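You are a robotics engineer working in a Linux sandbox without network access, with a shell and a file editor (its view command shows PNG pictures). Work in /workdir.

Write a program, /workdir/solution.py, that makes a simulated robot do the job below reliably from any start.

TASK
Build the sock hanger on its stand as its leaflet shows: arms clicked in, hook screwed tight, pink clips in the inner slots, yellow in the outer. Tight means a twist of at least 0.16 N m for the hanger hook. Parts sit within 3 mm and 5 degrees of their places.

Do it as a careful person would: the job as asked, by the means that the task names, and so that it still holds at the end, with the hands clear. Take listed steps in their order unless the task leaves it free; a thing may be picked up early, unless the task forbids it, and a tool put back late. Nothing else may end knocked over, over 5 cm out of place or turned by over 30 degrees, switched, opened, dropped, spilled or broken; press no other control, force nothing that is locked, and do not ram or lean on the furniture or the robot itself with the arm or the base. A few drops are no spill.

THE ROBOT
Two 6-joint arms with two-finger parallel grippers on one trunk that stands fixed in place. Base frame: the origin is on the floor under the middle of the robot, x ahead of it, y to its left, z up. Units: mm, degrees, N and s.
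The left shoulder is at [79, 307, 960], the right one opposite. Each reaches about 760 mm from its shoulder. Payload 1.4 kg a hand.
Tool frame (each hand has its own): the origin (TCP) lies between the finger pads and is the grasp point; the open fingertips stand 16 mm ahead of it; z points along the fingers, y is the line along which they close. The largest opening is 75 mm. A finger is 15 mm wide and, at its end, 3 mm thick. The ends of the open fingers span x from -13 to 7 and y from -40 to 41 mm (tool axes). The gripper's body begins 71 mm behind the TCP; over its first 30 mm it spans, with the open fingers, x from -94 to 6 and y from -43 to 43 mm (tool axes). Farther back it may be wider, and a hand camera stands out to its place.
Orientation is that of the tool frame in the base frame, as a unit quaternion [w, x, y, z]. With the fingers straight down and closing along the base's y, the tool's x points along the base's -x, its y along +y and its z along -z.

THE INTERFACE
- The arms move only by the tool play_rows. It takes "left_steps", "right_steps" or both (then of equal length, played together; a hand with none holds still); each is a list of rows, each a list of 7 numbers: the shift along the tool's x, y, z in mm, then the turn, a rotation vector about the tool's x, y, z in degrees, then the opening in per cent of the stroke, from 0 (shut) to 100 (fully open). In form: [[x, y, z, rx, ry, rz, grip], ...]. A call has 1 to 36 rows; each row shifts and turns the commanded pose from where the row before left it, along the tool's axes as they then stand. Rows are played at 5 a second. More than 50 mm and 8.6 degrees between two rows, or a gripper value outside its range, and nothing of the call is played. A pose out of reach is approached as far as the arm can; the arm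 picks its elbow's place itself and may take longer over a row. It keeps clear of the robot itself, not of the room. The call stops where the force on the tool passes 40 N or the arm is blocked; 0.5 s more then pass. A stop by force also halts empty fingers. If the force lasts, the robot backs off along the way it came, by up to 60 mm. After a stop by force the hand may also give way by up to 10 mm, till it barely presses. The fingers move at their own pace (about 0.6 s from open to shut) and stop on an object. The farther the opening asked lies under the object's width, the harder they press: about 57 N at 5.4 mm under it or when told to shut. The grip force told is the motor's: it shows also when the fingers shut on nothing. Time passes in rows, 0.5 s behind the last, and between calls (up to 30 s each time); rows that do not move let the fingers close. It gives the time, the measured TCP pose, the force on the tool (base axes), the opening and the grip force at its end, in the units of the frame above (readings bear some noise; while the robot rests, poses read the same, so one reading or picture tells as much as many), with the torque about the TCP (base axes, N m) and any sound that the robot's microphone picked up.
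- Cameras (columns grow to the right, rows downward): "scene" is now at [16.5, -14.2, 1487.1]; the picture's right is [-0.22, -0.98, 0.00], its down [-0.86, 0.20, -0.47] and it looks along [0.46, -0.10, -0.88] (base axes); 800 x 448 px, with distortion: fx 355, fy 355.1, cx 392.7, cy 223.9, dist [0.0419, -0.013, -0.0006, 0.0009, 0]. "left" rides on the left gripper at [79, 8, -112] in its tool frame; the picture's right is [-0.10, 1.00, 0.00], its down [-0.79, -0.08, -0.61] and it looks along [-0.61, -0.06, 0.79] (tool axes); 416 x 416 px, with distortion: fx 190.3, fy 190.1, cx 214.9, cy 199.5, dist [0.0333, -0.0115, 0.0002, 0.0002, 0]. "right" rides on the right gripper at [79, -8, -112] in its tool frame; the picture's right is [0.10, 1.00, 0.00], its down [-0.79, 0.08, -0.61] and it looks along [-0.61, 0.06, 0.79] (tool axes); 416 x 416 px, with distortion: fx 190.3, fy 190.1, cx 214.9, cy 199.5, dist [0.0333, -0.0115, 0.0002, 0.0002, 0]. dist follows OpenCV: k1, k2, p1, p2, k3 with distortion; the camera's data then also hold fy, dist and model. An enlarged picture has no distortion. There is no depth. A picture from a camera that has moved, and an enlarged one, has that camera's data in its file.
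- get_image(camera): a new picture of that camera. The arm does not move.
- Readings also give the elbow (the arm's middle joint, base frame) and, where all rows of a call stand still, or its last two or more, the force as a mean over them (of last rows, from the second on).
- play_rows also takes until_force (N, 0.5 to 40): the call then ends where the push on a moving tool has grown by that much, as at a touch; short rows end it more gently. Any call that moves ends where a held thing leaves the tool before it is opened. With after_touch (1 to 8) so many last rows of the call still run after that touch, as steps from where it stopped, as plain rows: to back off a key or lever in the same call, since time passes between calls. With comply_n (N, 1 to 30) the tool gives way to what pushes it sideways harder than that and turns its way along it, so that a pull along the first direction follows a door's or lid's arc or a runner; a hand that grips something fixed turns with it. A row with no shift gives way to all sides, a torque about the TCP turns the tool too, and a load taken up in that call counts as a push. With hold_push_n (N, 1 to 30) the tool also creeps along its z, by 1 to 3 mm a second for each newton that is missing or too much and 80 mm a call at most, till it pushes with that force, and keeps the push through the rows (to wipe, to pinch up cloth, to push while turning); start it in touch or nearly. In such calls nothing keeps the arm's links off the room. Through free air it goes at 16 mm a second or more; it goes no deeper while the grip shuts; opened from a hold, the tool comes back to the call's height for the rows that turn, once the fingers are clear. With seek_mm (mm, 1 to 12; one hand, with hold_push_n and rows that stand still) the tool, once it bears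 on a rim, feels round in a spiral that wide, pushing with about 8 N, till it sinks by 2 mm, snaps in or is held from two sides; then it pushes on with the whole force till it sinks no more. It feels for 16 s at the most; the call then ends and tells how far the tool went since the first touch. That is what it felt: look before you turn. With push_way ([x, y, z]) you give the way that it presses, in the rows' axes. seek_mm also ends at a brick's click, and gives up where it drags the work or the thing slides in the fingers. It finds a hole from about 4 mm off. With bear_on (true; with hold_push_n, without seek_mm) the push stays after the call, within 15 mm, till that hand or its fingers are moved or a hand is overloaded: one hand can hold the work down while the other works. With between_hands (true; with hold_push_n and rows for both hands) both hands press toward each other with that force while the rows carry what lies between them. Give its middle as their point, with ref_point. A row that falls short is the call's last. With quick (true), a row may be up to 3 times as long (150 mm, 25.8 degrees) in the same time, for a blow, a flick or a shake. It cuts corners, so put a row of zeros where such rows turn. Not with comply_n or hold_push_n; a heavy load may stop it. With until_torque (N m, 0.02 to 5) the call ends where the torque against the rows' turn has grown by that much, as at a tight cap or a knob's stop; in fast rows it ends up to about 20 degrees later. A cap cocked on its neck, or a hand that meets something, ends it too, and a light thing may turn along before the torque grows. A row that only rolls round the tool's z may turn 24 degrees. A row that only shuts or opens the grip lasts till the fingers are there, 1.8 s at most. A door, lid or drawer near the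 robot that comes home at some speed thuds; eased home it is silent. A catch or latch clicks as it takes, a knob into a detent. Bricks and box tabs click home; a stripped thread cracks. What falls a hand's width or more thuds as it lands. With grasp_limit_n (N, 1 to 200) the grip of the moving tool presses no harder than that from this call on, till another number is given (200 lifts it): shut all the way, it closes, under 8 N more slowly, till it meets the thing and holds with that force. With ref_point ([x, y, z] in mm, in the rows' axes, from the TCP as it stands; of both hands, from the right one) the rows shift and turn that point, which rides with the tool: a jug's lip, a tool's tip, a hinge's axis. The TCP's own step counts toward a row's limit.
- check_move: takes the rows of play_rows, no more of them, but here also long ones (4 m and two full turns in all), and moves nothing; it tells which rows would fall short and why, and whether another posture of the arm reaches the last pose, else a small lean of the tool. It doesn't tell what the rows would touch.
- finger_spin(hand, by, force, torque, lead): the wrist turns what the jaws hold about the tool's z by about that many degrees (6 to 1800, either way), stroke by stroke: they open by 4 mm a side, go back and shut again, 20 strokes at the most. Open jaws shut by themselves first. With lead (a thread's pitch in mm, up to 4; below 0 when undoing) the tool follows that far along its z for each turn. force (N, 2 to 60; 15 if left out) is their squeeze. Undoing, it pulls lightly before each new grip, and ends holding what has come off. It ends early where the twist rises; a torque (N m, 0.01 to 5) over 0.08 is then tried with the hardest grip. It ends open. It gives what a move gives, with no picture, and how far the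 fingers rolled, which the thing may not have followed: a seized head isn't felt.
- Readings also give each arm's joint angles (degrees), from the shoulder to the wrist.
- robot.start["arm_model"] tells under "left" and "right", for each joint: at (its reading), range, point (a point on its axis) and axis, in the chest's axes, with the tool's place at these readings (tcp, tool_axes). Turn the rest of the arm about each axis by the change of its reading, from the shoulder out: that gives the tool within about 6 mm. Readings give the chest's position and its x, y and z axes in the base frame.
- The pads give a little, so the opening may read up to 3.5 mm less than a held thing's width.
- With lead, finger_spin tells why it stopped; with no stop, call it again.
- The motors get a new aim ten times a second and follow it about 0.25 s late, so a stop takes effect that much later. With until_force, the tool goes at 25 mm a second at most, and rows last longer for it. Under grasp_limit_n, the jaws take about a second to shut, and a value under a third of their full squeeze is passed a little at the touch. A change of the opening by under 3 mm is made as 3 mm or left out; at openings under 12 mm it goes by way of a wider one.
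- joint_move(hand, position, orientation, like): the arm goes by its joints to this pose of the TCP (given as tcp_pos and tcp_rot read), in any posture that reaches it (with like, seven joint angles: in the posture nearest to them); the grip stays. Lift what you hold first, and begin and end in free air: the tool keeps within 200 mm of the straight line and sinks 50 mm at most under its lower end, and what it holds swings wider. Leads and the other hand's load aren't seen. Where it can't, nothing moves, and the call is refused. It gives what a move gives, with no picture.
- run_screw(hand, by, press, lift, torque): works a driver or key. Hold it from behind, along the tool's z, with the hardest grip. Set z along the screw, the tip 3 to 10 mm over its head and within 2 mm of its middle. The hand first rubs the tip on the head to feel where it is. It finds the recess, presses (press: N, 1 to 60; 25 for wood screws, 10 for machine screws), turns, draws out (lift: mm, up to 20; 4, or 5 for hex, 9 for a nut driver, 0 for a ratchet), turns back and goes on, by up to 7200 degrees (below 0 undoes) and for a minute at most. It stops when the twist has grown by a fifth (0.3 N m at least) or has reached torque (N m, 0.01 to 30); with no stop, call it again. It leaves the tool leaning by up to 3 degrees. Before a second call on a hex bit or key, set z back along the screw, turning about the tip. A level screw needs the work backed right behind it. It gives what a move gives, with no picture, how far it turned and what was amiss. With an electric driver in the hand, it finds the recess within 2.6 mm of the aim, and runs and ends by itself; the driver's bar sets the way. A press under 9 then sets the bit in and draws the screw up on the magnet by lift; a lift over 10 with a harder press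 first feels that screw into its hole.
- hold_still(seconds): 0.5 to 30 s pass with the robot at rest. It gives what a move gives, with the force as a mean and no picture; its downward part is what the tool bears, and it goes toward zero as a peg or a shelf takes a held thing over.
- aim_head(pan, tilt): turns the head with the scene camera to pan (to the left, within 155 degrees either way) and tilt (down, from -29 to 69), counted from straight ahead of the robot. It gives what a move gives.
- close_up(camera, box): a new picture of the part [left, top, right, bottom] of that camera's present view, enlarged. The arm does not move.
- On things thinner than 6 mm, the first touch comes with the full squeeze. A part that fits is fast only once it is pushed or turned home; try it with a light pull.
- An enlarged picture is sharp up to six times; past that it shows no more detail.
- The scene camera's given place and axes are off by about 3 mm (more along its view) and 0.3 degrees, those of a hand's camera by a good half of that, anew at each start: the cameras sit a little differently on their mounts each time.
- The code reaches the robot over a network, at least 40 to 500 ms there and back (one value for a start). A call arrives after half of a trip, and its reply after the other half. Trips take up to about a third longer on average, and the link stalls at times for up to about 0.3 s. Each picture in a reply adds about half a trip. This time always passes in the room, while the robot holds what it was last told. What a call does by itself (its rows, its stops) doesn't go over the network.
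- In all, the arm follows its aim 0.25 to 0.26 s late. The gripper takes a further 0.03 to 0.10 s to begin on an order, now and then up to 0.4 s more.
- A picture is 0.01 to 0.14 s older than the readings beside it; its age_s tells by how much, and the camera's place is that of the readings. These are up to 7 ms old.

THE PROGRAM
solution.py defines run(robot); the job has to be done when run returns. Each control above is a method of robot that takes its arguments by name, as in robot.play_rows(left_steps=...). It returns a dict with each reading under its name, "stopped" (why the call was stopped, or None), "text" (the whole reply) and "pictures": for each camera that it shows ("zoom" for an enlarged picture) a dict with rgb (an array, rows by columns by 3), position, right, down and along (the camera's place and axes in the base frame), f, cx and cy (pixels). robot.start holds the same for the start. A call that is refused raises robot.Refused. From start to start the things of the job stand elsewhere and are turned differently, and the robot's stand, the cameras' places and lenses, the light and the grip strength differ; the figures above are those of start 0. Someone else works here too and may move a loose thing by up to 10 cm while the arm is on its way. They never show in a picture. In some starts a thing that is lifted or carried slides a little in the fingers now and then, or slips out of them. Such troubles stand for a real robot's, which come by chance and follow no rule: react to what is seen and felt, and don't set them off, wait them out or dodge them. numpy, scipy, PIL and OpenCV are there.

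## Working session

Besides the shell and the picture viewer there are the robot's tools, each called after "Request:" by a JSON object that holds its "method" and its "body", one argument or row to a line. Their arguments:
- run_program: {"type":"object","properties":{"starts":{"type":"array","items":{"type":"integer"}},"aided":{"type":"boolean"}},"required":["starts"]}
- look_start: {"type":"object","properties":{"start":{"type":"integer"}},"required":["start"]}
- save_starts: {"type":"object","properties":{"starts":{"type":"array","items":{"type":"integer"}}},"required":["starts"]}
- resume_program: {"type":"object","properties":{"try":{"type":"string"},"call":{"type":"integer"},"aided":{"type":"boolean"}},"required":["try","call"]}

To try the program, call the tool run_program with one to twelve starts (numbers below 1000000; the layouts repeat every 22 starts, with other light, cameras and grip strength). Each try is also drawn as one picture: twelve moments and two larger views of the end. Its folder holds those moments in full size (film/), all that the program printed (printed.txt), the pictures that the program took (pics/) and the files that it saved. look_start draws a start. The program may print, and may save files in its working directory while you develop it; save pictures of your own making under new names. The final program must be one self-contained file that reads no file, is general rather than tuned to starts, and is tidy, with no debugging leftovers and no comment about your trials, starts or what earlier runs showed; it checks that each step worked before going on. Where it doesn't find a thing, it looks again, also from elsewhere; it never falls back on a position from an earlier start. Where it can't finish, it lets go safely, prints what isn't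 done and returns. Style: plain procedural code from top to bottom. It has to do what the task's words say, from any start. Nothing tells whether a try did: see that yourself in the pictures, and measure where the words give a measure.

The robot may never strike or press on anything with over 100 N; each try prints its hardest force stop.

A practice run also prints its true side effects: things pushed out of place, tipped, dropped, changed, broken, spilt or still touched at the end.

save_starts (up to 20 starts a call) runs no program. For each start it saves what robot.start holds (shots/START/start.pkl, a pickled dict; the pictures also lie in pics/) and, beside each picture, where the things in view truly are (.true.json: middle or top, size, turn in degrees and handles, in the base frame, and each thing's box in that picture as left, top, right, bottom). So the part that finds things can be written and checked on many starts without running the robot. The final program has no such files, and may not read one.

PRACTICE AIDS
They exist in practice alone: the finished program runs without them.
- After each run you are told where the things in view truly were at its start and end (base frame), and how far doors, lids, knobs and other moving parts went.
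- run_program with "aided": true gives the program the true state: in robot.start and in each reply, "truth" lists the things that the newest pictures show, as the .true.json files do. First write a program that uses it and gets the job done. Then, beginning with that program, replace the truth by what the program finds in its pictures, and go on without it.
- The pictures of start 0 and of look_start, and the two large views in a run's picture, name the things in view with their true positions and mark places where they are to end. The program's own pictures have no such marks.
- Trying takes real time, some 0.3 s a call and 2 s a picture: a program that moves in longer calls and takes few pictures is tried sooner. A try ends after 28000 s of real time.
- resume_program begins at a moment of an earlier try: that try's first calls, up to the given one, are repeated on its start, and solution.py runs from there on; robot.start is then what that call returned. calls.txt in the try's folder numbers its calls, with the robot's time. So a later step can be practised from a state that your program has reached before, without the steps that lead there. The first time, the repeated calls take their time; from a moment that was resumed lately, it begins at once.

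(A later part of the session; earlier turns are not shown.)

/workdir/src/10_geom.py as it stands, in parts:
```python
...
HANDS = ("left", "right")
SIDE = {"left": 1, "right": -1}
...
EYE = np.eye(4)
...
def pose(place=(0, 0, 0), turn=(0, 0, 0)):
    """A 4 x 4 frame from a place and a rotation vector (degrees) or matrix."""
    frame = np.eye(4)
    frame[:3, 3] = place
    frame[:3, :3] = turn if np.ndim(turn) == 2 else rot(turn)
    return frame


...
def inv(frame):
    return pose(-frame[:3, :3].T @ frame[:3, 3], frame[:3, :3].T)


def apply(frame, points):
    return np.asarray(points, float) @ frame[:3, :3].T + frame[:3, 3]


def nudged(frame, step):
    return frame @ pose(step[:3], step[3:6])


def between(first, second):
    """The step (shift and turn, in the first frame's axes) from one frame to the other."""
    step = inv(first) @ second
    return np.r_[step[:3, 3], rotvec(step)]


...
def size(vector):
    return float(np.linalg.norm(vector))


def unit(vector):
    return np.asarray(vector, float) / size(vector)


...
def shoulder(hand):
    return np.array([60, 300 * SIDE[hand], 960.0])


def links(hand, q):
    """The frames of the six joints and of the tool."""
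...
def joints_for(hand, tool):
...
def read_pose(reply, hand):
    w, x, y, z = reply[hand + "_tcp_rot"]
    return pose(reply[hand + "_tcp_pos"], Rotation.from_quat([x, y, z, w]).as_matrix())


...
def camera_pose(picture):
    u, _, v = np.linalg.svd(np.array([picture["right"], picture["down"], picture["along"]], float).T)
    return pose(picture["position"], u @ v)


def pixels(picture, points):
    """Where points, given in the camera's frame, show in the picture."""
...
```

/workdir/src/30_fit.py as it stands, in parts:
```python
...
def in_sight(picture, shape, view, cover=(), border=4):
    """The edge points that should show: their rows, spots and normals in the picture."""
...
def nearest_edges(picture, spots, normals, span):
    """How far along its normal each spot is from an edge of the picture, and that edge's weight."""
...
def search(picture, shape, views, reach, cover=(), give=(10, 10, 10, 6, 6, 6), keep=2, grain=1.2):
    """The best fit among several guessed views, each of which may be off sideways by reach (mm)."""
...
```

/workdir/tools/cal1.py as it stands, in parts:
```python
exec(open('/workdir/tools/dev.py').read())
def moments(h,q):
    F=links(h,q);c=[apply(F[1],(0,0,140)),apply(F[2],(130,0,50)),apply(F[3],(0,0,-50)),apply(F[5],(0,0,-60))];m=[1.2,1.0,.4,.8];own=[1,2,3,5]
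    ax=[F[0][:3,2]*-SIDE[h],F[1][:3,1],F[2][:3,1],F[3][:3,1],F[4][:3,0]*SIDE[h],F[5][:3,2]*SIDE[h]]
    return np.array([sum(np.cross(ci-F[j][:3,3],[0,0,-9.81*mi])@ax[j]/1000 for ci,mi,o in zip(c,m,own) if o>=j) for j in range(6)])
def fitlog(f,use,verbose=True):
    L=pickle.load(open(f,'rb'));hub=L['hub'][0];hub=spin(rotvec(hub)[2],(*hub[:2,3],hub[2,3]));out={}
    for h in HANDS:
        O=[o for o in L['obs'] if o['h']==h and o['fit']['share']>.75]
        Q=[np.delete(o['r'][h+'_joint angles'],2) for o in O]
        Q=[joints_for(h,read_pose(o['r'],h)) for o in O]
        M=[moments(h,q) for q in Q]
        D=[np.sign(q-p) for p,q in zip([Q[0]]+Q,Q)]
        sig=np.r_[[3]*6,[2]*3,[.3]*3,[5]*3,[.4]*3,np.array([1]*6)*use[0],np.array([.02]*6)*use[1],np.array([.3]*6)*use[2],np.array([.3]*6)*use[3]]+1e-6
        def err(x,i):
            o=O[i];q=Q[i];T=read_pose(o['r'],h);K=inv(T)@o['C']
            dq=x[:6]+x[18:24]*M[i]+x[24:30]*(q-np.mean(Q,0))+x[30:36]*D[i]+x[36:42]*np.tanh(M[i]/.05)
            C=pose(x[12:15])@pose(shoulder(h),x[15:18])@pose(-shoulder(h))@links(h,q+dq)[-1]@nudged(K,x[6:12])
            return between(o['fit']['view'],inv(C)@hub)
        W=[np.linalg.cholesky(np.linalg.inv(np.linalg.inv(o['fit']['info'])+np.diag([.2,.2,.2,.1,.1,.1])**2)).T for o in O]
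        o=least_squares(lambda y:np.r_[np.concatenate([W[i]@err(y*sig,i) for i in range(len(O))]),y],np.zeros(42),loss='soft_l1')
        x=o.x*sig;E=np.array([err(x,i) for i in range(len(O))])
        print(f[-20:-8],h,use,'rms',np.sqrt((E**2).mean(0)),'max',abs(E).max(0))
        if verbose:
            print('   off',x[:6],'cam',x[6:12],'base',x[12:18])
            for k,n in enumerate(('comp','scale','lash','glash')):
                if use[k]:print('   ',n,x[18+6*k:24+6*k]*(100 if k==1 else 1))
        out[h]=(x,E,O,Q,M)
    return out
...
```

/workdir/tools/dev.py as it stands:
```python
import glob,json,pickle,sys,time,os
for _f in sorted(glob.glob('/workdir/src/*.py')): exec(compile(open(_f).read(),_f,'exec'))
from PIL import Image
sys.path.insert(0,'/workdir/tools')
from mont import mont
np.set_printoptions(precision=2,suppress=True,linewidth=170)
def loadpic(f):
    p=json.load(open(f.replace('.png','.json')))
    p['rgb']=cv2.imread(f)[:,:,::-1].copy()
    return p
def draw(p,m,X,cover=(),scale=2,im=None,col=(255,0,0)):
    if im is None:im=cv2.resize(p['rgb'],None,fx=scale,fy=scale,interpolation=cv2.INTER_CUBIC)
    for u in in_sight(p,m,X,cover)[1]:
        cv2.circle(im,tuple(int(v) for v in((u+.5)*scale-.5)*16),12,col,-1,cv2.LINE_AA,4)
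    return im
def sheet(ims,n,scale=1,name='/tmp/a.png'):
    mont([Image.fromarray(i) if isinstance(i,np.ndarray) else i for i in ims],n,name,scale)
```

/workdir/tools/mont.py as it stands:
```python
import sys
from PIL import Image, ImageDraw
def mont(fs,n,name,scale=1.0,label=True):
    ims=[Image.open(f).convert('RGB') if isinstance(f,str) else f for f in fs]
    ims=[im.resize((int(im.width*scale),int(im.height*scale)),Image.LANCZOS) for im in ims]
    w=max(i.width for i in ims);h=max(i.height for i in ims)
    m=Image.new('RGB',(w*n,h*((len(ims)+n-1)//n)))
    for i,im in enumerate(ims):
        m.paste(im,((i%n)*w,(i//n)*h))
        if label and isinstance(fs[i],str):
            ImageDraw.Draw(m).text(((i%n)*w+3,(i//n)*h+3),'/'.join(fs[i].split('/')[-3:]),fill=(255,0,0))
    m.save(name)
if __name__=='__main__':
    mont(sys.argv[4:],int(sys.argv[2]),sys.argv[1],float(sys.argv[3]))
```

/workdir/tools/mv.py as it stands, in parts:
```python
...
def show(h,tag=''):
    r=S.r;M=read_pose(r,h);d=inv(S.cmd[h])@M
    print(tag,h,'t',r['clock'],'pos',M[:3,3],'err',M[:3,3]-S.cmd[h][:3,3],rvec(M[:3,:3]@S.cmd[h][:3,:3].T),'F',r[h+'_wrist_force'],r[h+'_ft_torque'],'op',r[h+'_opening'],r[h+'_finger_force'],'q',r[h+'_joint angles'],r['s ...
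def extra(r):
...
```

View /tmp/a.png

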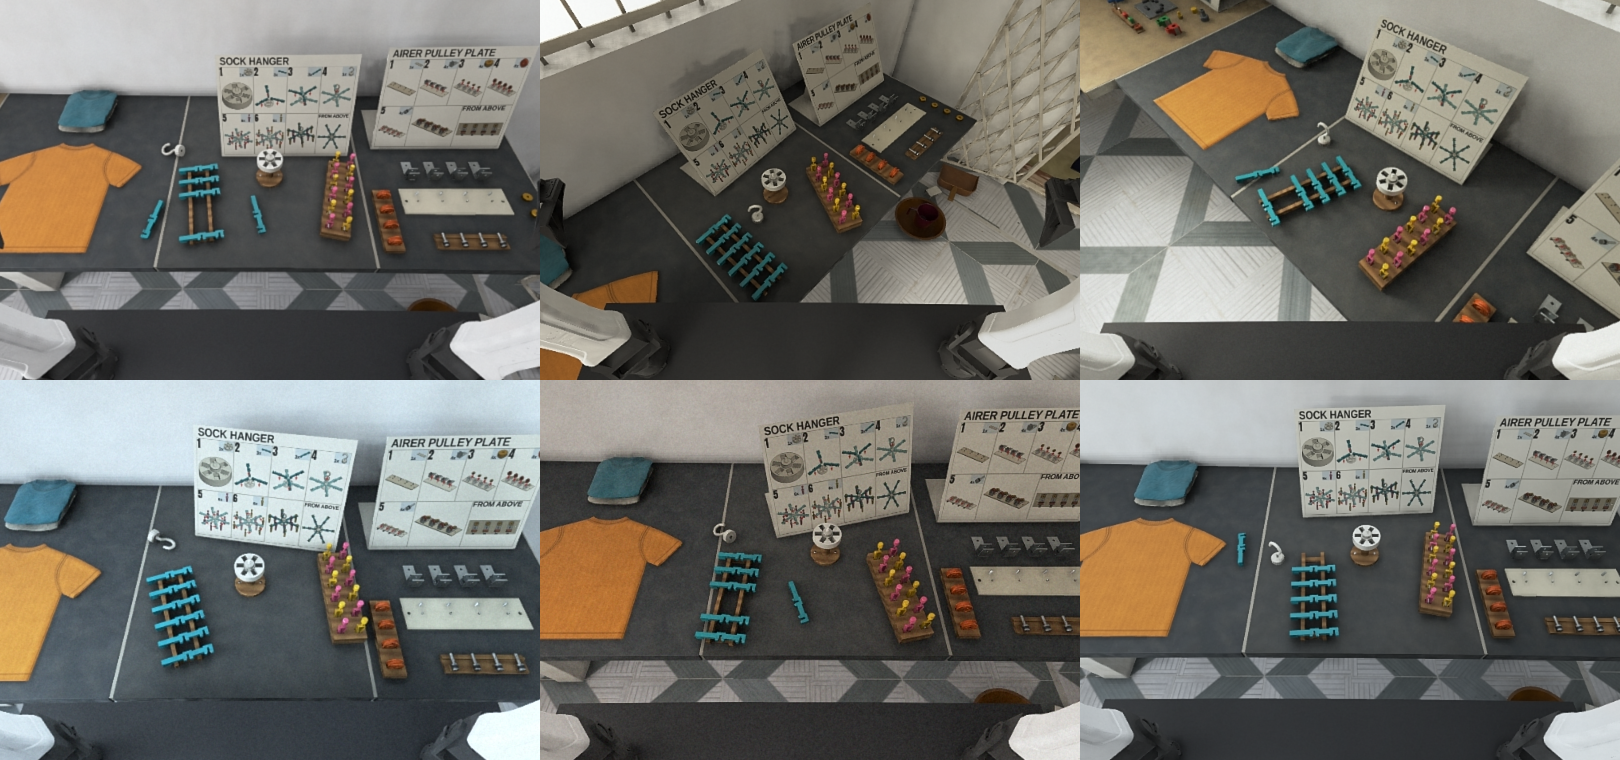

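View /tmp/b.png

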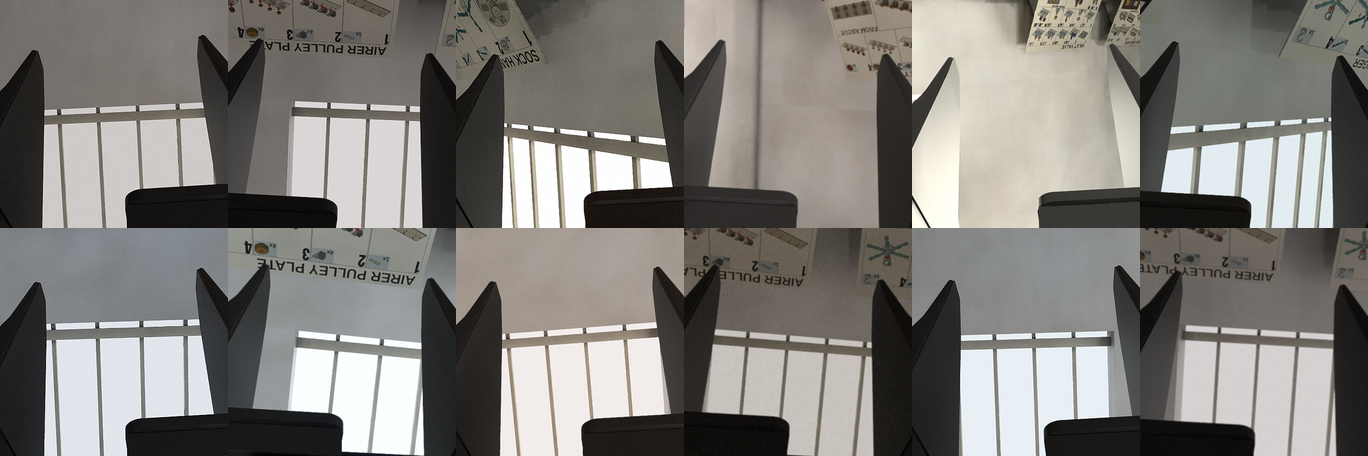

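```bash
cd /workdir; cat >> tools/dev.py <<'E'
import inspect
def defaults(fn):return {k:v.default for k,v in inspect.signature(fn).parameters.items() if v.default is not inspect._empty}
_ns=[];_mode=[None,0]
def edge(start,end,first,second,curved=False):
    start,end=np.array(start,float),np.array(end,float);n=max(1,round(size(end-start)/1.2))
    if _mode[0]=='rec':_ns.append(n)
    if _mode[0]=='play':n=_ns[_mode[1]];_mode[1]+=1
    return [[*(start+(end-start)*(i+.5)/n),*unit(end-start),*first,*second,curved] for i in range(n)]
def bundle(fn,par,free,obs,Xs,spans,sig=None,psig=3):
    """obs: (picture, group, args, cover, pre) ; view = pre@Xs[group]"""
    X0=list(Xs);par=dict(par);p0=dict(par);nf=len(free);D=np.zeros((len(Xs),6));sig=np.array(sig if sig is not None else [[10]*6]*len(Xs),float)
    for span in spans:
        cache={};A=[];b=[];w=[]
        for p,g,args,cover,pre in obs:
            if args not in cache:
                _ns.clear();_mode[0]='rec';m=fn(*args,**par);J=[]
                for k in free:
                    _mode[:]=['play',0];J.append((fn(*args,**{**par,k:par[k]+.01})[0][:,:3]-m[0][:,:3]))
                _mode[0]=None;cache[args]=m,J
            m,J=cache[args];X=pre@nudged(X0[g],D[g])
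            rows,spots,nn=in_sight(p,m,X,cover)
            if len(rows)<5:continue
            off,wt=nearest_edges(p,spots,nn,span);P=m[0][rows,:3]
            a=np.zeros((len(rows),nf+6*len(Xs)))
            for i,j in enumerate(J):a[:,i]=((pixels(p,apply(X,P+j[rows]))-spots)*nn).sum(1)/.01
            for i,d in enumerate(np.eye(6)*.01):a[:,nf+6*g+i]=((pixels(p,apply(pre@nudged(X0[g],D[g]+d),P))-spots)*nn).sum(1)/.01
            A.append(a);b.append(off);w.append(wt)
        A=np.vstack(A);b=np.concatenate(b);w=np.concatenate(w);K=1/np.r_[[psig]*nf,sig.ravel()]**2;cur=np.r_[[par[k]-p0[k] for k in free],D.ravel()];c=np.zeros(len(K))
        for k in range(10):
            t=.5*w/(1+((A@c-b)/(max(.5,span/4)*(3 if k<3 else 1)))**2)
            c=np.linalg.solve(A.T@(A*t[:,None])+np.diag(K),A.T@(t*b)-K*cur)
        for k,v in zip(free,c):par[k]+=v
        D+=c[nf:].reshape(-1,6)
    print({k:round(float(v),2) for k,v in par.items()},'share',np.mean((abs(A@c-b)<1)&(w>.15)).round(2))
    return par,[nudged(X,d) for X,d in zip(X0,D)],D
E
cat > tools/fing.py <<'E'
exec(open('/workdir/tools/dev.py').read())
def fingm(o,xa=6.5,za=16,xb=-3,zb=16,xc=-7,zc=13,xd=-40,zd=-15,ya=1.2,y1=3,y2=6.5,y3=20,x1=7,x2=7.3,x3=8):
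    E=[]
    for s in(1,-1):
        L=[(xd,0,zd),(xc,0,zc),(xb,0,zb),(xa,0,za)]
        M=[(xa,0,za),(xa,ya,za),(x1,y1,9),(x2,y2,-5),(x3,y3,-28)]
        for Ln in(L,M):
            for a,b in zip(Ln,Ln[1:]):E+=edge((a[0],s*(o/2+a[1]),a[2]),(b[0],s*(o/2+b[1]),b[2]),(1,0,0),(-1,0,0))
    return np.array(E),[]
obs=[];Xs=[];names=[]
for s in (5,7,12,13,18,21):
    L=pickle.load(open(f'/workdir/runs/012_start{s}/log.pkl','rb'))
    for h in HANDS:
        p,r=L['fingers'][h][0];X=inv(camera_pose(p))@read_pose(r,h)
        for p,r in L['fingers'][h]:obs.append((p,len(Xs),(round(r[h+'_opening'],1),),(),EYE))
        Xs.append(X);names.append((s,h))
par=defaults(fingm)
# offsets are given in the tool's axes
for g in range(len(Xs)):
    p,_,a,_,_=obs[2*g];Xs.append(None);Xs.pop()
X0=list(Xs)
for g in range(len(Xs)):
    p,_,a,_,_=obs[2*g];Xs[g]=search(p,fingm(*a),[pose((0,0,d))@Xs[g] for d in(-6,-3,0,3,6)],4,give=(4,4,4,.2,.2,.2),grain=.6)['view']
for it in range(3):
    par,Xs,D=bundle(fingm,par,[k for k in par if k not in('za','zb')],obs,Xs,(10,8,6,4,3,2) if it==0 else (4,3,2,2),[[4,4,4,.2,.2,.2]]*12)
T=np.array([between(a,b) for a,b in zip(X0,Xs)]);print(T);print(T.mean(0),T.std(0))
print(np.array([(b-a)[:3,3] for a,b in zip(X0,Xs)]).T)
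sheet([draw(p,fingm(*a,**par),Xs[g]) for p,g,a,_,_ in obs[8:12]+obs[:2]],3,.6)
E
python3 tools/fing.py
```

```text
{'xa': 6.61, 'za': 16.0, 'xb': -4.21, 'zb': 16.0, 'xc': -14.02, 'zc': 5.68, 'xd': -31.66, 'zd': -20.52, 'ya': 2.69, 'y1': 3.97, 'y2': 6.98, 'y3': 13.62, 'x1': 6.74, 'x2': 5.66, 'x3': 6.92} share 0.8
{'xa': 6.77, 'za': 16.0, 'xb': -4.15, 'zb': 16.0, 'xc': -15.81, 'zc': 3.19, 'xd': -31.27, 'zd': -20.77, 'ya': 2.7, 'y1': 3.94, 'y2': 7.1, 'y3': 14.38, 'x1': 6.96, 'x2': 5.63, 'x3': 6.7} share 0.8
{'xa': 6.8, 'za': 16.0, 'xb': -4.15, 'zb': 16.0, 'xc': -16.21, 'zc': 2.61, 'xd': -31.19, 'zd': -20.83, 'ya': 2.7, 'y1': 3.94, 'y2': 7.12, 'y3': 14.38, 'x1': 7.0, 'x2': 5.61, 'x3': 6.75} share 0.8
[[ 0.35 -0.07 -0.76  0.1   0.05 -0.24]
 [ 0.52 -1.24 -3.44  0.05  0.02  0.02]
 [-2.78  1.38  0.02 -0.16 -0.09 -0.08]
 [-1.74  0.36  0.46  0.01 -0.05  0.01]
 [-5.34  0.05  1.81 -0.06  0.05 -0.06]
 [-1.9  -0.2  -0.62  0.04  0.02  0.17]
 [-2.96 -0.46  0.33 -0.02 -0.01 -0.06]
 [-0.08  0.84  0.1   0.05 -0.05  0.11]
 [-2.34 -0.33  0.31  0.09  0.06 -0.21]
 [-0.74 -2.52  0.14  0.06  0.05  0.21]
 [-0.75  2.08 -2.03 -0.07  0.07 -0.15]
 [-2.32  1.46 -1.9  -0.02 -0.06 -0.05]]
[-1.67  0.11 -0.47  0.01  0.   -0.03] [1.59 1.2  1.34 0.07 0.05 0.13]
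[[-0.1  -1.18  1.64  0.19  0.57 -0.38 -0.18  0.83 -0.1  -2.58  2.14  1.23]
 [ 0.2   1.61  2.07  1.12  3.1   1.86  2.16  0.06  1.68  0.3   1.68  3.1 ]
 [-0.81 -3.11  1.62  1.44  4.68  0.66  2.1   0.18  1.69  0.41 -1.27  0.01]]
```

View /tmp/a.png

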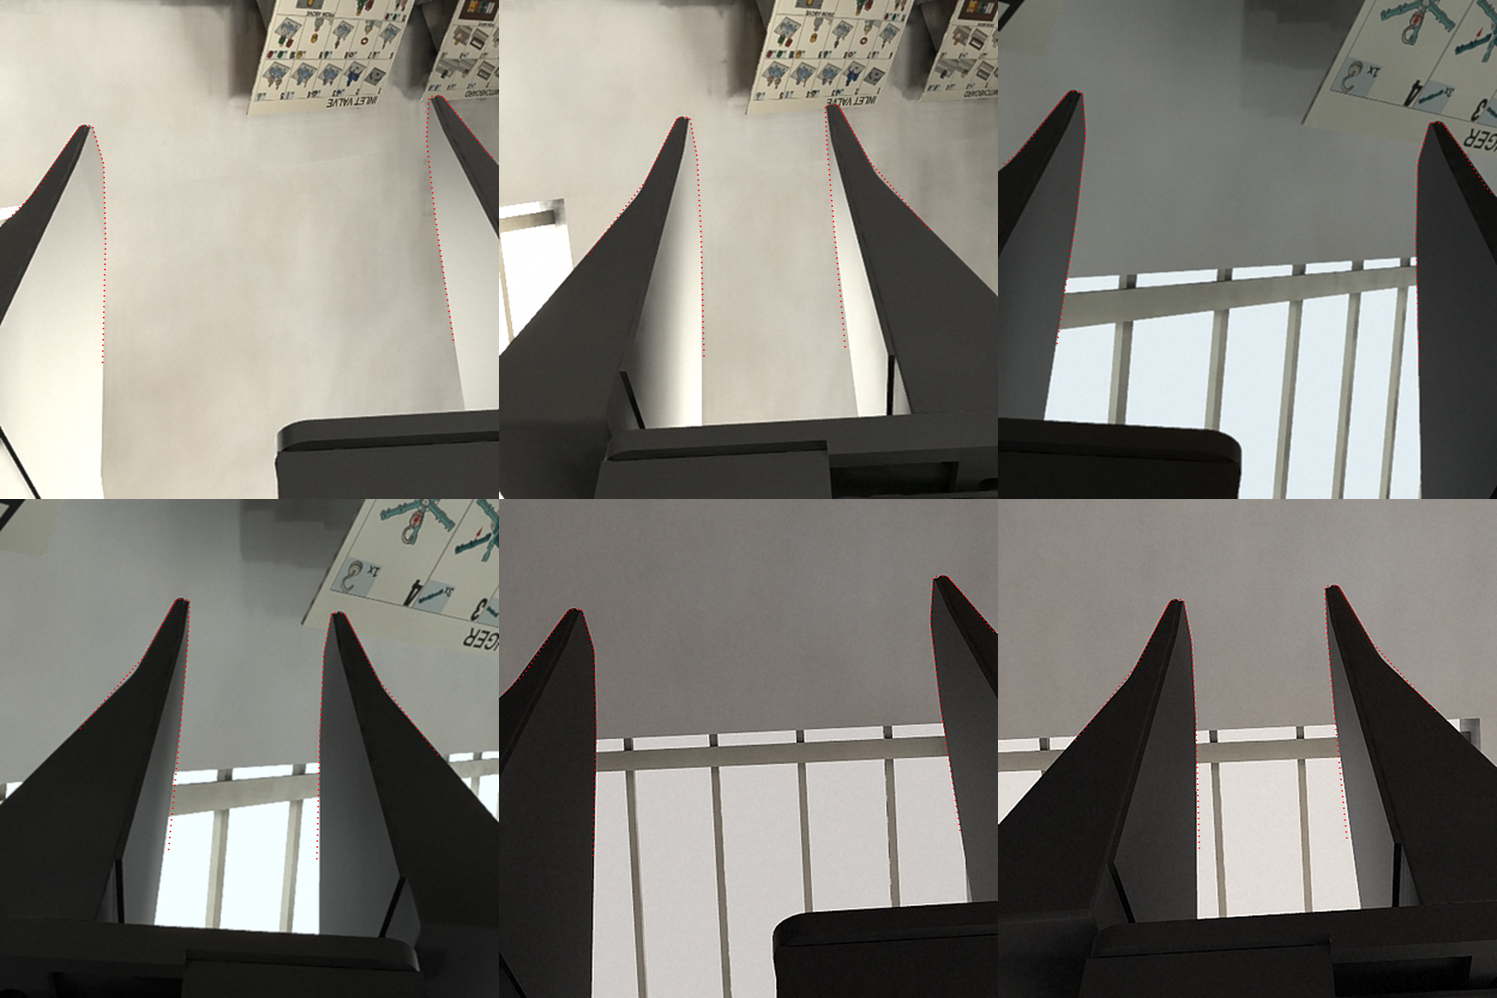

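```bash
cd /workdir; python3 - <<'E'
s=open('tools/fing.py').read()
a=s.index('def fingm');b=s.index('obs=[]')
s=s[:a]+'''def fingm(o,xa=5.1,za=15.5,xb=-5.8,zb=15.5,xc=-17,zc=3,yi=0,yj=0,ya=2.6,y2=5.3,z2=-1,y3=12,x2=5.3,x3=5.5,zm=15.5):
    E=[]
    for s in(1,-1):
        L=[(xc,yj,zc),(xb,yi,zb),(xa,yi,zm)]
        M=[(xa,yi,za),(xa,ya,za),(x2,y2,z2),(x3,y3,-15)]
        for Ln in(L,M):
            for a,b in zip(Ln,Ln[1:]):E+=edge((a[0],s*(o/2+a[1]),a[2]),(b[0],s*(o/2+b[1]),b[2]),(1,0,0),(-1,0,0))
    return np.array(E),[]
'''+s[b:]
s=s.replace("not in('za','zb')","not in('za','xa')")
s=s.replace("sheet([draw(p,fingm(*a,**par),Xs[g]) for p,g,a,_,_ in obs[8:12]+obs[:2]],3,.6)","""pickle.dump(dict(zip(names,zip(X0,Xs))),open('/workdir/tools/mounts.pkl','wb'))
sheet([draw(p,fingm(*a,**par),Xs[g],scale=4)[250:800] for p,g,a,_,_ in obs[10:12]],1,.8)
for g in range(12):
    p,_,a,_,_=obs[2*g+1];f=search(p,fingm(*a,**par),[pose((0,0,d))@X0[g] for d in(-4,0,4)],5,give=(4,4,4,.05,.05,.05),grain=.6)
    p,_,a,_,_=obs[2*g];f2=search(p,fingm(*a,**par),[pose((0,0,d))@X0[g] for d in(-4,0,4)],5,give=(4,4,4,.05,.05,.05),grain=.6)
    print(between(Xs[g],f['view'])[:3],round(f['share'],2),between(Xs[g],f2['view'])[:3],round(f2['share'],2))""")
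open('tools/fing.py','w').write(s)
E
python3 tools/fing.py | tail -30
```

```text
{'xa': 5.1, 'za': 15.5, 'xb': -5.92, 'zb': 16.05, 'xc': -17.23, 'zc': 3.2, 'yi': 0.12, 'yj': 0.06, 'ya': 2.78, 'y2': 7.49, 'z2': -10.65, 'y3': 8.73, 'x2': 5.05, 'x3': 5.39, 'zm': 15.82} share 0.97
{'xa': 5.1, 'za': 15.5, 'xb': -5.91, 'zb': 16.02, 'xc': -17.2, 'zc': 3.18, 'yi': 0.12, 'yj': 0.06, 'ya': 2.78, 'y2': 7.5, 'z2': -10.83, 'y3': 8.7, 'x2': 5.08, 'x3': 5.42, 'zm': 15.79} share 0.97
[[ 1.97 -0.05 -0.14  0.15  0.05 -0.07]
 [ 2.14 -1.26 -2.82 -0.    0.03 -0.12]
 [-1.15  1.38  0.68 -0.15 -0.1   0.06]
 [-0.14  0.33  1.17 -0.06 -0.06 -0.2 ]
 [-3.72  0.08  2.46 -0.01  0.05  0.15]
 [-0.29 -0.21  0.02  0.01  0.06  0.01]
 [-1.35 -0.45  1.    0.01  0.    0.13]
 [ 1.55  0.81  0.79 -0.1  -0.07 -0.03]
 [-0.73 -0.31  0.93  0.13  0.04 -0.04]
 [ 0.87 -2.52  0.77  0.08  0.08  0.11]
 [ 0.89  2.1  -1.41 -0.02  0.09 -0.01]
 [-0.69  1.42 -1.21 -0.13 -0.15 -0.23]]
[-0.05  0.11  0.19 -0.01  0.   -0.02] [1.59 1.2  1.35 0.09 0.07 0.12]
[[-0.25 -1.04  1.49  0.31  0.44 -0.23 -0.31  0.95 -0.23 -2.42  2.    1.34]
 [-1.46 -0.05  0.38 -0.58  1.42  0.2   0.49 -1.64  0.02 -1.35  0.    1.39]
 [-1.31 -3.61  1.16  1.03  4.21  0.18  1.64 -0.28  1.2  -0.07 -1.78 -0.45]]
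[ 0.1   0.01 -0.25] 1.0 [-0.02 -0.   -0.02] 0.99
[-0.    0.02  0.05] 0.99 [ 0.01  0.05 -0.02] 0.99
[ 0.05  0.01 -0.07] 0.99 [ 0.01  0.   -0.02] 0.98
[ 0.14  0.01 -0.23] 0.98 [-0.01  0.09 -0.02] 1.0
[ 0.15 -0.   -0.42] 0.83 [ 0.01 -0.07  0.06] 0.95
[-0.1   0.01  0.2 ] 0.98 [ 0.02  0.   -0.  ] 1.0
[ 0.09 -0.01 -0.17] 0.99 [ 0.   -0.05 -0.  ] 0.99
[-0.17  0.03  0.32] 1.0 [ 0.05  0.03 -0.01] 1.0
[ 0.31  0.03 -0.67] 1.0 [-0.06 -0.01 -0.03] 1.0
[-0.16 -0.    0.24] 0.98 [ 0.03 -0.05  0.02] 1.0
[-0.21 -0.02  0.43] 1.0 [ 0.05  0.01 -0.03] 1.0
[ 0.31 -0.01 -0.69] 0.98 [0.   0.11 0.03] 1.0
```

View /tmp/a.png

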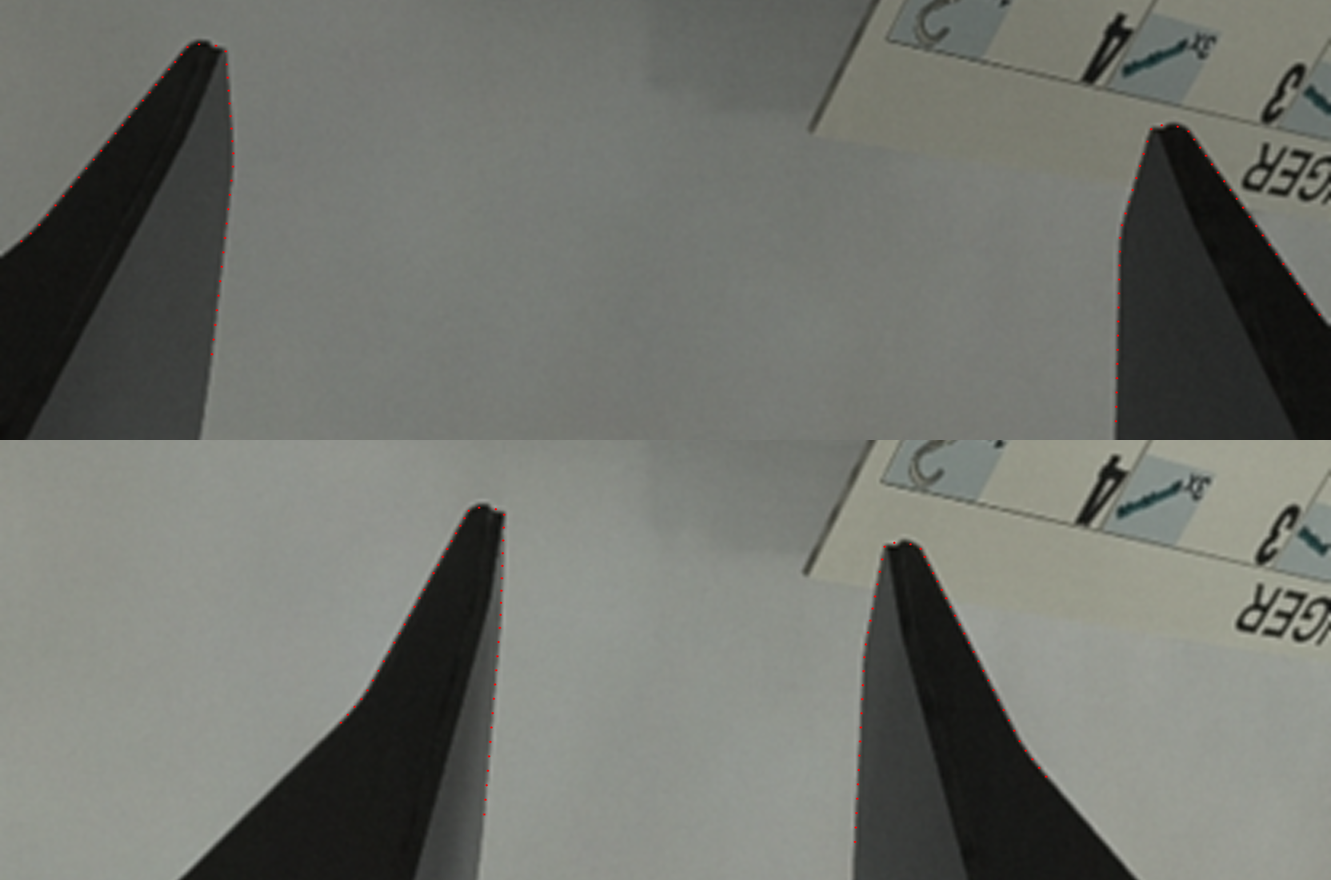

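```bash
cd /workdir; cat > tools/cal2.py <<'E'
exec(open('/workdir/tools/cal1.py').read().split("def fitlog")[0])
MT=pickle.load(open('/workdir/tools/mounts.pkl','rb'))
data=[]
for s in (5,7,12,13,18,21):
    L=pickle.load(open(f'/workdir/runs/012_start{s}/log.pkl','rb'));hub=L['hub'][0]
    for h in HANDS:
        X0,X=MT[s,h];X=X.copy();X[:3,:3]=X0[:3,:3];K=inv(X)
        for o in L['obs']:
            if o['h']==h and o['fit']['share']>.75:
                T=read_pose(o['r'],h);q=joints_for(h,T)
                W=np.linalg.cholesky(np.linalg.inv(np.linalg.inv(o['fit']['info'])+np.diag([.4,.4,.3,.06,.06,.08])**2)).T
                data.append((s,h,q,moments(h,q),K,o['fit']['view'],W,hub))
print(len(data))
SS=[5,7,12,13,18,21]
def model(d,x,c):
    s,h,q,M,K,V,W,hub=d
    dq=x[:6]+c[:6]*M+x[12:18]*M
    C=pose(shoulder(h)+c[6:9]*[1,SIDE[h],1])@pose(turn=c[9:12]*[SIDE[h],1,SIDE[h]]+x[9:12])@pose(-shoulder(h))@links(h,q+dq)[-1]@pose(c[12:15])@K@pose(turn=x[6:9])
    return C
def solve(csig,xsig,hsig=(5,5,3,.01,.01,.3)):
    nx=18;N=15+12*nx+6*6;sig=np.r_[csig,np.tile(xsig,12),np.tile(hsig,6)]+1e-6;y=np.zeros(N)
    def err(d,y):
        i=SS.index(d[0]);j=2*i+HANDS.index(d[1]);idx=np.r_[0:15,15+j*nx:15+(j+1)*nx,15+12*nx+6*i:15+12*nx+6*i+6]
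        f=lambda v:between(d[5],inv(model(d,v[15:33],v[:15]))@pose(v[33:36])@d[7]@pose(turn=v[36:39]))
        v=y[idx];e=f(v);return idx,e,np.array([(f(v+dv)-e)/1e-3 for dv in np.eye(39)*1e-3]).T
    for it in range(3):
        H=np.diag(1/sig**2);g=-y/sig**2;E=[]
        for d in data:
            idx,e,J=err(d,y);r=d[6]@e;w=1/np.sqrt(1+r@r/12);A=d[6]@J;H[np.ix_(idx,idx)]+=w*A.T@A;g[idx]-=w*A.T@r;E.append(e)
        y=y+np.linalg.solve(H,g)
    E=np.array(E);print('rms',np.sqrt((E**2).mean(0)),'max',abs(E).max(0));print('common',y[:6],y[6:9],y[9:12],y[12:15])
    return y[15:15+12*nx].reshape(12,nx),y[15+12*nx:].reshape(6,6),E
x,hb,E=solve([1]*6+[0]*9,[3]*6+[.2]*3+[0]*9)
x,hb,E=solve([1]*6+[5]*3+[1]*3+[0]*3,[3]*6+[.2]*3+[0]*9);print(x[:,:9]);print(hb)
x,hb,E=solve([1]*6+[5]*3+[1]*3+[3]*3,[3]*6+[.2]*3+[.3]*3+[0,.03,.05,.3,.3,0]);print(x[:,9:]);print(hb)
E
python3 tools/cal2.py
```

```text
162
rms [1.   1.01 1.08 0.21 0.21 0.16] max [8.05 6.38 8.62 1.32 1.03 0.49]
common [ 0.    0.06 -0.01  0.65  1.16  0.  ] [ 0. -0. -0.] [ 0. -0.  0.] [ 0.  0. -0.]
rms [0.98 0.88 0.87 0.12 0.14 0.16] max [7.93 6.26 8.93 1.11 1.22 0.41]
common [0.   0.04 0.06 0.52 1.45 0.  ] [ 5.88 -0.23 -7.07] [-0.02 -1.    0.07] [ 0.  0. -0.]
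[[-0.44  0.27 -0.23  1.03 -0.1   0.35 -0.1  -0.1   0.06]
 [ 0.33  0.37 -0.64  0.4   0.11  1.52 -0.07  0.02  0.13]
 [ 1.12  0.63 -1.16  3.81  0.96 -2.52  0.05 -0.09 -0.17]
 [-0.78  0.32 -0.27  4.37 -0.47 -0.98 -0.01  0.1   0.08]
 [ 1.62  0.32 -0.95 -2.25 -0.48  0.5  -0.17  0.01 -0.15]
 [-1.38  0.36 -0.51  1.41  0.85 -1.58 -0.15  0.02  0.05]
 [ 0.8   0.46 -0.53 -2.64 -0.73  4.7   0.01  0.05 -0.28]
 [-1.    0.16  0.24 -0.59  0.65 -1.96  0.11 -0.12  0.04]
 [ 0.06  0.42 -0.2   0.55 -1.81 -1.77 -0.12 -0.06  0.03]
 [-0.39  0.05  0.51  1.29 -0.06 -3.76 -0.21 -0.01 -0.06]
 [-1.23  0.31 -0.03  1.5  -1.34  0.28 -0.07 -0.06 -0.13]
 [ 0.63  0.09 -0.17 -0.31 -0.01  0.56  0.1  -0.22  0.16]]
[[  0.83   4.28   0.92  -0.01   0.01   0.53]
 [ -7.75  -1.32   3.36   0.     0.    -0.41]
 [ -0.73 -12.95   1.23  -0.01   0.    -1.6 ]
 [ 10.8  -16.21  -2.14   0.    -0.    -1.35]
 [ -6.15 -10.65  -0.34   0.01  -0.    -0.67]
 [ -2.89   0.48  -0.49   0.01  -0.01   0.88]]
rms [0.91 0.82 0.76 0.1  0.11 0.14] max [7.21 6.02 7.75 0.89 1.06 0.41]
common [0.   0.04 0.06 0.53 1.41 0.  ] [ 6.02 -0.13 -6.96] [-0.01 -0.97  0.05] [ 0.25 -0.05  0.01]
[[-0.12 -0.48  0.    0.    0.01  0.04 -0.01  0.34  0.  ]
 [-0.01  0.25  0.    0.   -0.02 -0.02  0.02  0.01  0.  ]
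 [-0.14 -0.36 -0.01  0.    0.04  0.02  0.17 -0.32  0.  ]
 [-0.12  0.26 -0.01  0.   -0.03 -0.04 -0.02 -0.02  0.  ]
 [-0.07 -0.04 -0.02  0.    0.02 -0.04 -0.12 -0.08  0.  ]
 [ 0.07  0.29 -0.01  0.   -0.02  0.05 -0.03  0.44  0.  ]
 [-0.03  0.06 -0.01  0.    0.04  0.    0.12  0.17  0.  ]
 [-0.12 -0.09 -0.01  0.   -0.03 -0.03  0.04  0.05  0.  ]
 [ 0.11  0.23  0.    0.    0.01  0.   -0.02  0.18  0.  ]
 [-0.12 -0.26 -0.    0.   -0.02  0.02 -0.06 -0.43  0.  ]
 [-0.07  0.17  0.01  0.   -0.01  0.04 -0.08 -0.07  0.  ]
 [-0.03 -0.12  0.01  0.   -0.   -0.02  0.02 -0.14  0.  ]]
[[  1.01   5.28   1.1   -0.     0.     0.62]
 [ -7.51  -0.22   3.11   0.     0.    -0.27]
 [ -1.1  -11.62   1.12  -0.     0.    -1.48]
 [ 10.23 -14.82  -1.75   0.    -0.    -1.19]
 [ -5.91  -9.02  -0.43   0.    -0.    -0.5 ]
 [ -2.75   0.39  -0.64   0.    -0.     0.9 ]]
```

```bash
cd /workdir; python3 - <<'E'
s=open('tools/cal2.py').read()
s=s.replace("dq=x[:6]+c[:6]*M+x[12:18]*M","dq=x[:6]+c[:6]*M").replace("shoulder(h)+c[6:9]*[1,SIDE[h],1])","shoulder(h)+c[6:9]*[1,SIDE[h],1]+x[12:15])")
s=s[:s.index("x,hb,E=solve([1]*6+[0]*9")]+'''
x,hb,E=solve([1]*6+[5]*3+[1]*3+[0]*3,[3]*6+[.2]*3+[.3,.3,0]+[10]*3+[0]*3,[0]*6);print(x[:,:15])
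for d,e in zip(data,E):
    if size(e[:3])>2.2:print(d[:2],d[2].round(),d[5][:3,3].round(),e)
k=np.linalg.norm(E[:,:3],axis=1)<3;print(np.sqrt((E[k]**2).mean(0)))
'''
open('tools/cal2.py','w').write(s)
E
python3 tools/cal2.py
```

```text
162
rms [0.95 0.83 0.82 0.11 0.13 0.12] max [7.86 5.89 8.82 1.03 1.27 0.38]
common [0.   0.04 0.06 0.53 1.5  0.  ] [ 4.91 -0.18 -5.66] [-0.02 -0.98  0.07] [ 0. -0. -0.]
[[  0.18   0.8   -0.08   0.77  -0.14   0.45  -0.03  -0.08   0.07  -0.11  -0.49  -0.     3.09   1.52  -1.47]
 [ -0.15   0.04  -0.89   0.76   0.16   1.48  -0.11  -0.05   0.14  -0.02   0.27  -0.    -2.28   0.57  -3.82]
 [  0.45   1.14  -1.15   3.68   1.01  -2.71   0.18  -0.02  -0.24  -0.19  -0.49  -0.     5.96  -4.37  -4.87]
 [ -0.63  -0.12  -0.35   4.62  -0.44  -1.2   -0.07   0.04   0.19  -0.15   0.28  -0.    10.24   0.47  -5.79]
 [ -0.15   0.61  -0.73  -2.62  -0.44   0.43  -0.18   0.01  -0.16  -0.06  -0.05   0.   -11.84  -1.27  -0.28]
 [  0.16  -0.1   -0.74   1.86   0.89  -1.65  -0.26  -0.04   0.04   0.05   0.35   0.     6.67   0.8   -4.35]
 [ -0.39   0.59  -0.52  -2.73  -0.72   4.88   0.     0.02  -0.16  -0.02  -0.03   0.   -16.04   6.91   1.2 ]
 [  0.55  -0.04   0.32  -0.53   0.58  -1.75   0.09  -0.11  -0.07  -0.09   0.03   0.    -0.62   4.17   0.45]
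 [ -0.62   0.16  -0.19   0.6   -1.81  -1.77  -0.16  -0.06   0.05   0.1    0.21   0.     2.91   4.25  -1.04]
 [  0.28   0.19   0.59   1.23  -0.15  -3.82  -0.22  -0.01   0.06  -0.13  -0.25   0.     9.89   4.4   -1.08]
 [ -0.16   0.07  -0.21   1.82  -1.27   0.38  -0.09  -0.06  -0.04  -0.1    0.17   0.    10.82   9.38  -2.57]
 [ -0.13   0.22   0.16  -0.7   -0.03   0.68   0.1   -0.16   0.1   -0.05  -0.08  -0.     0.85   6.74   0.98]]
(7, 'left') [27. 55. 29. 79. 89. 20.] [ 46. -75. 256.] [-7.86  5.89 -8.82  1.03  1.27 -0.18]
(13, 'left') [ -3.  -2. 126.  32.  86.  -8.] [-264.  -25.  334.] [ 3.31 -0.46  1.12  0.05 -0.41  0.14]
[0.68 0.69 0.44 0.07 0.08 0.12]
```

```bash
cd /workdir/runs/008_start0/pics; python3 ../../../tools/mont.py /tmp/a.png 4 1.0 068_zoom.png 070_zoom.png 072_zoom.png 042_zoom.png; cd ../../004_start0/pics; ls *zoom.png | tr '\n' ' '; python3 - <<'E'
import sys;sys.path.insert(0,'/workdir/tools')
exec(open('/workdir/tools/dev.py').read())
ims=[]
for f in('011_start2','012_start7','012_start12','012_start21','012_start5','012_start13','012_start18','011_start0'):
    L=pickle.load(open(f'/workdir/runs/{f}/log.pkl','rb'))
    ims.append(L['tiles'][0]['rgb'])
sheet(ims,4,.5,'/tmp/b.png')
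E
```

```text
001_zoom.png 002_zoom.png 003_zoom.png 004_zoom.png 005_zoom.png 006_zoom.png 007_zoom.png 008_zoom.png 009_zoom.png 
```

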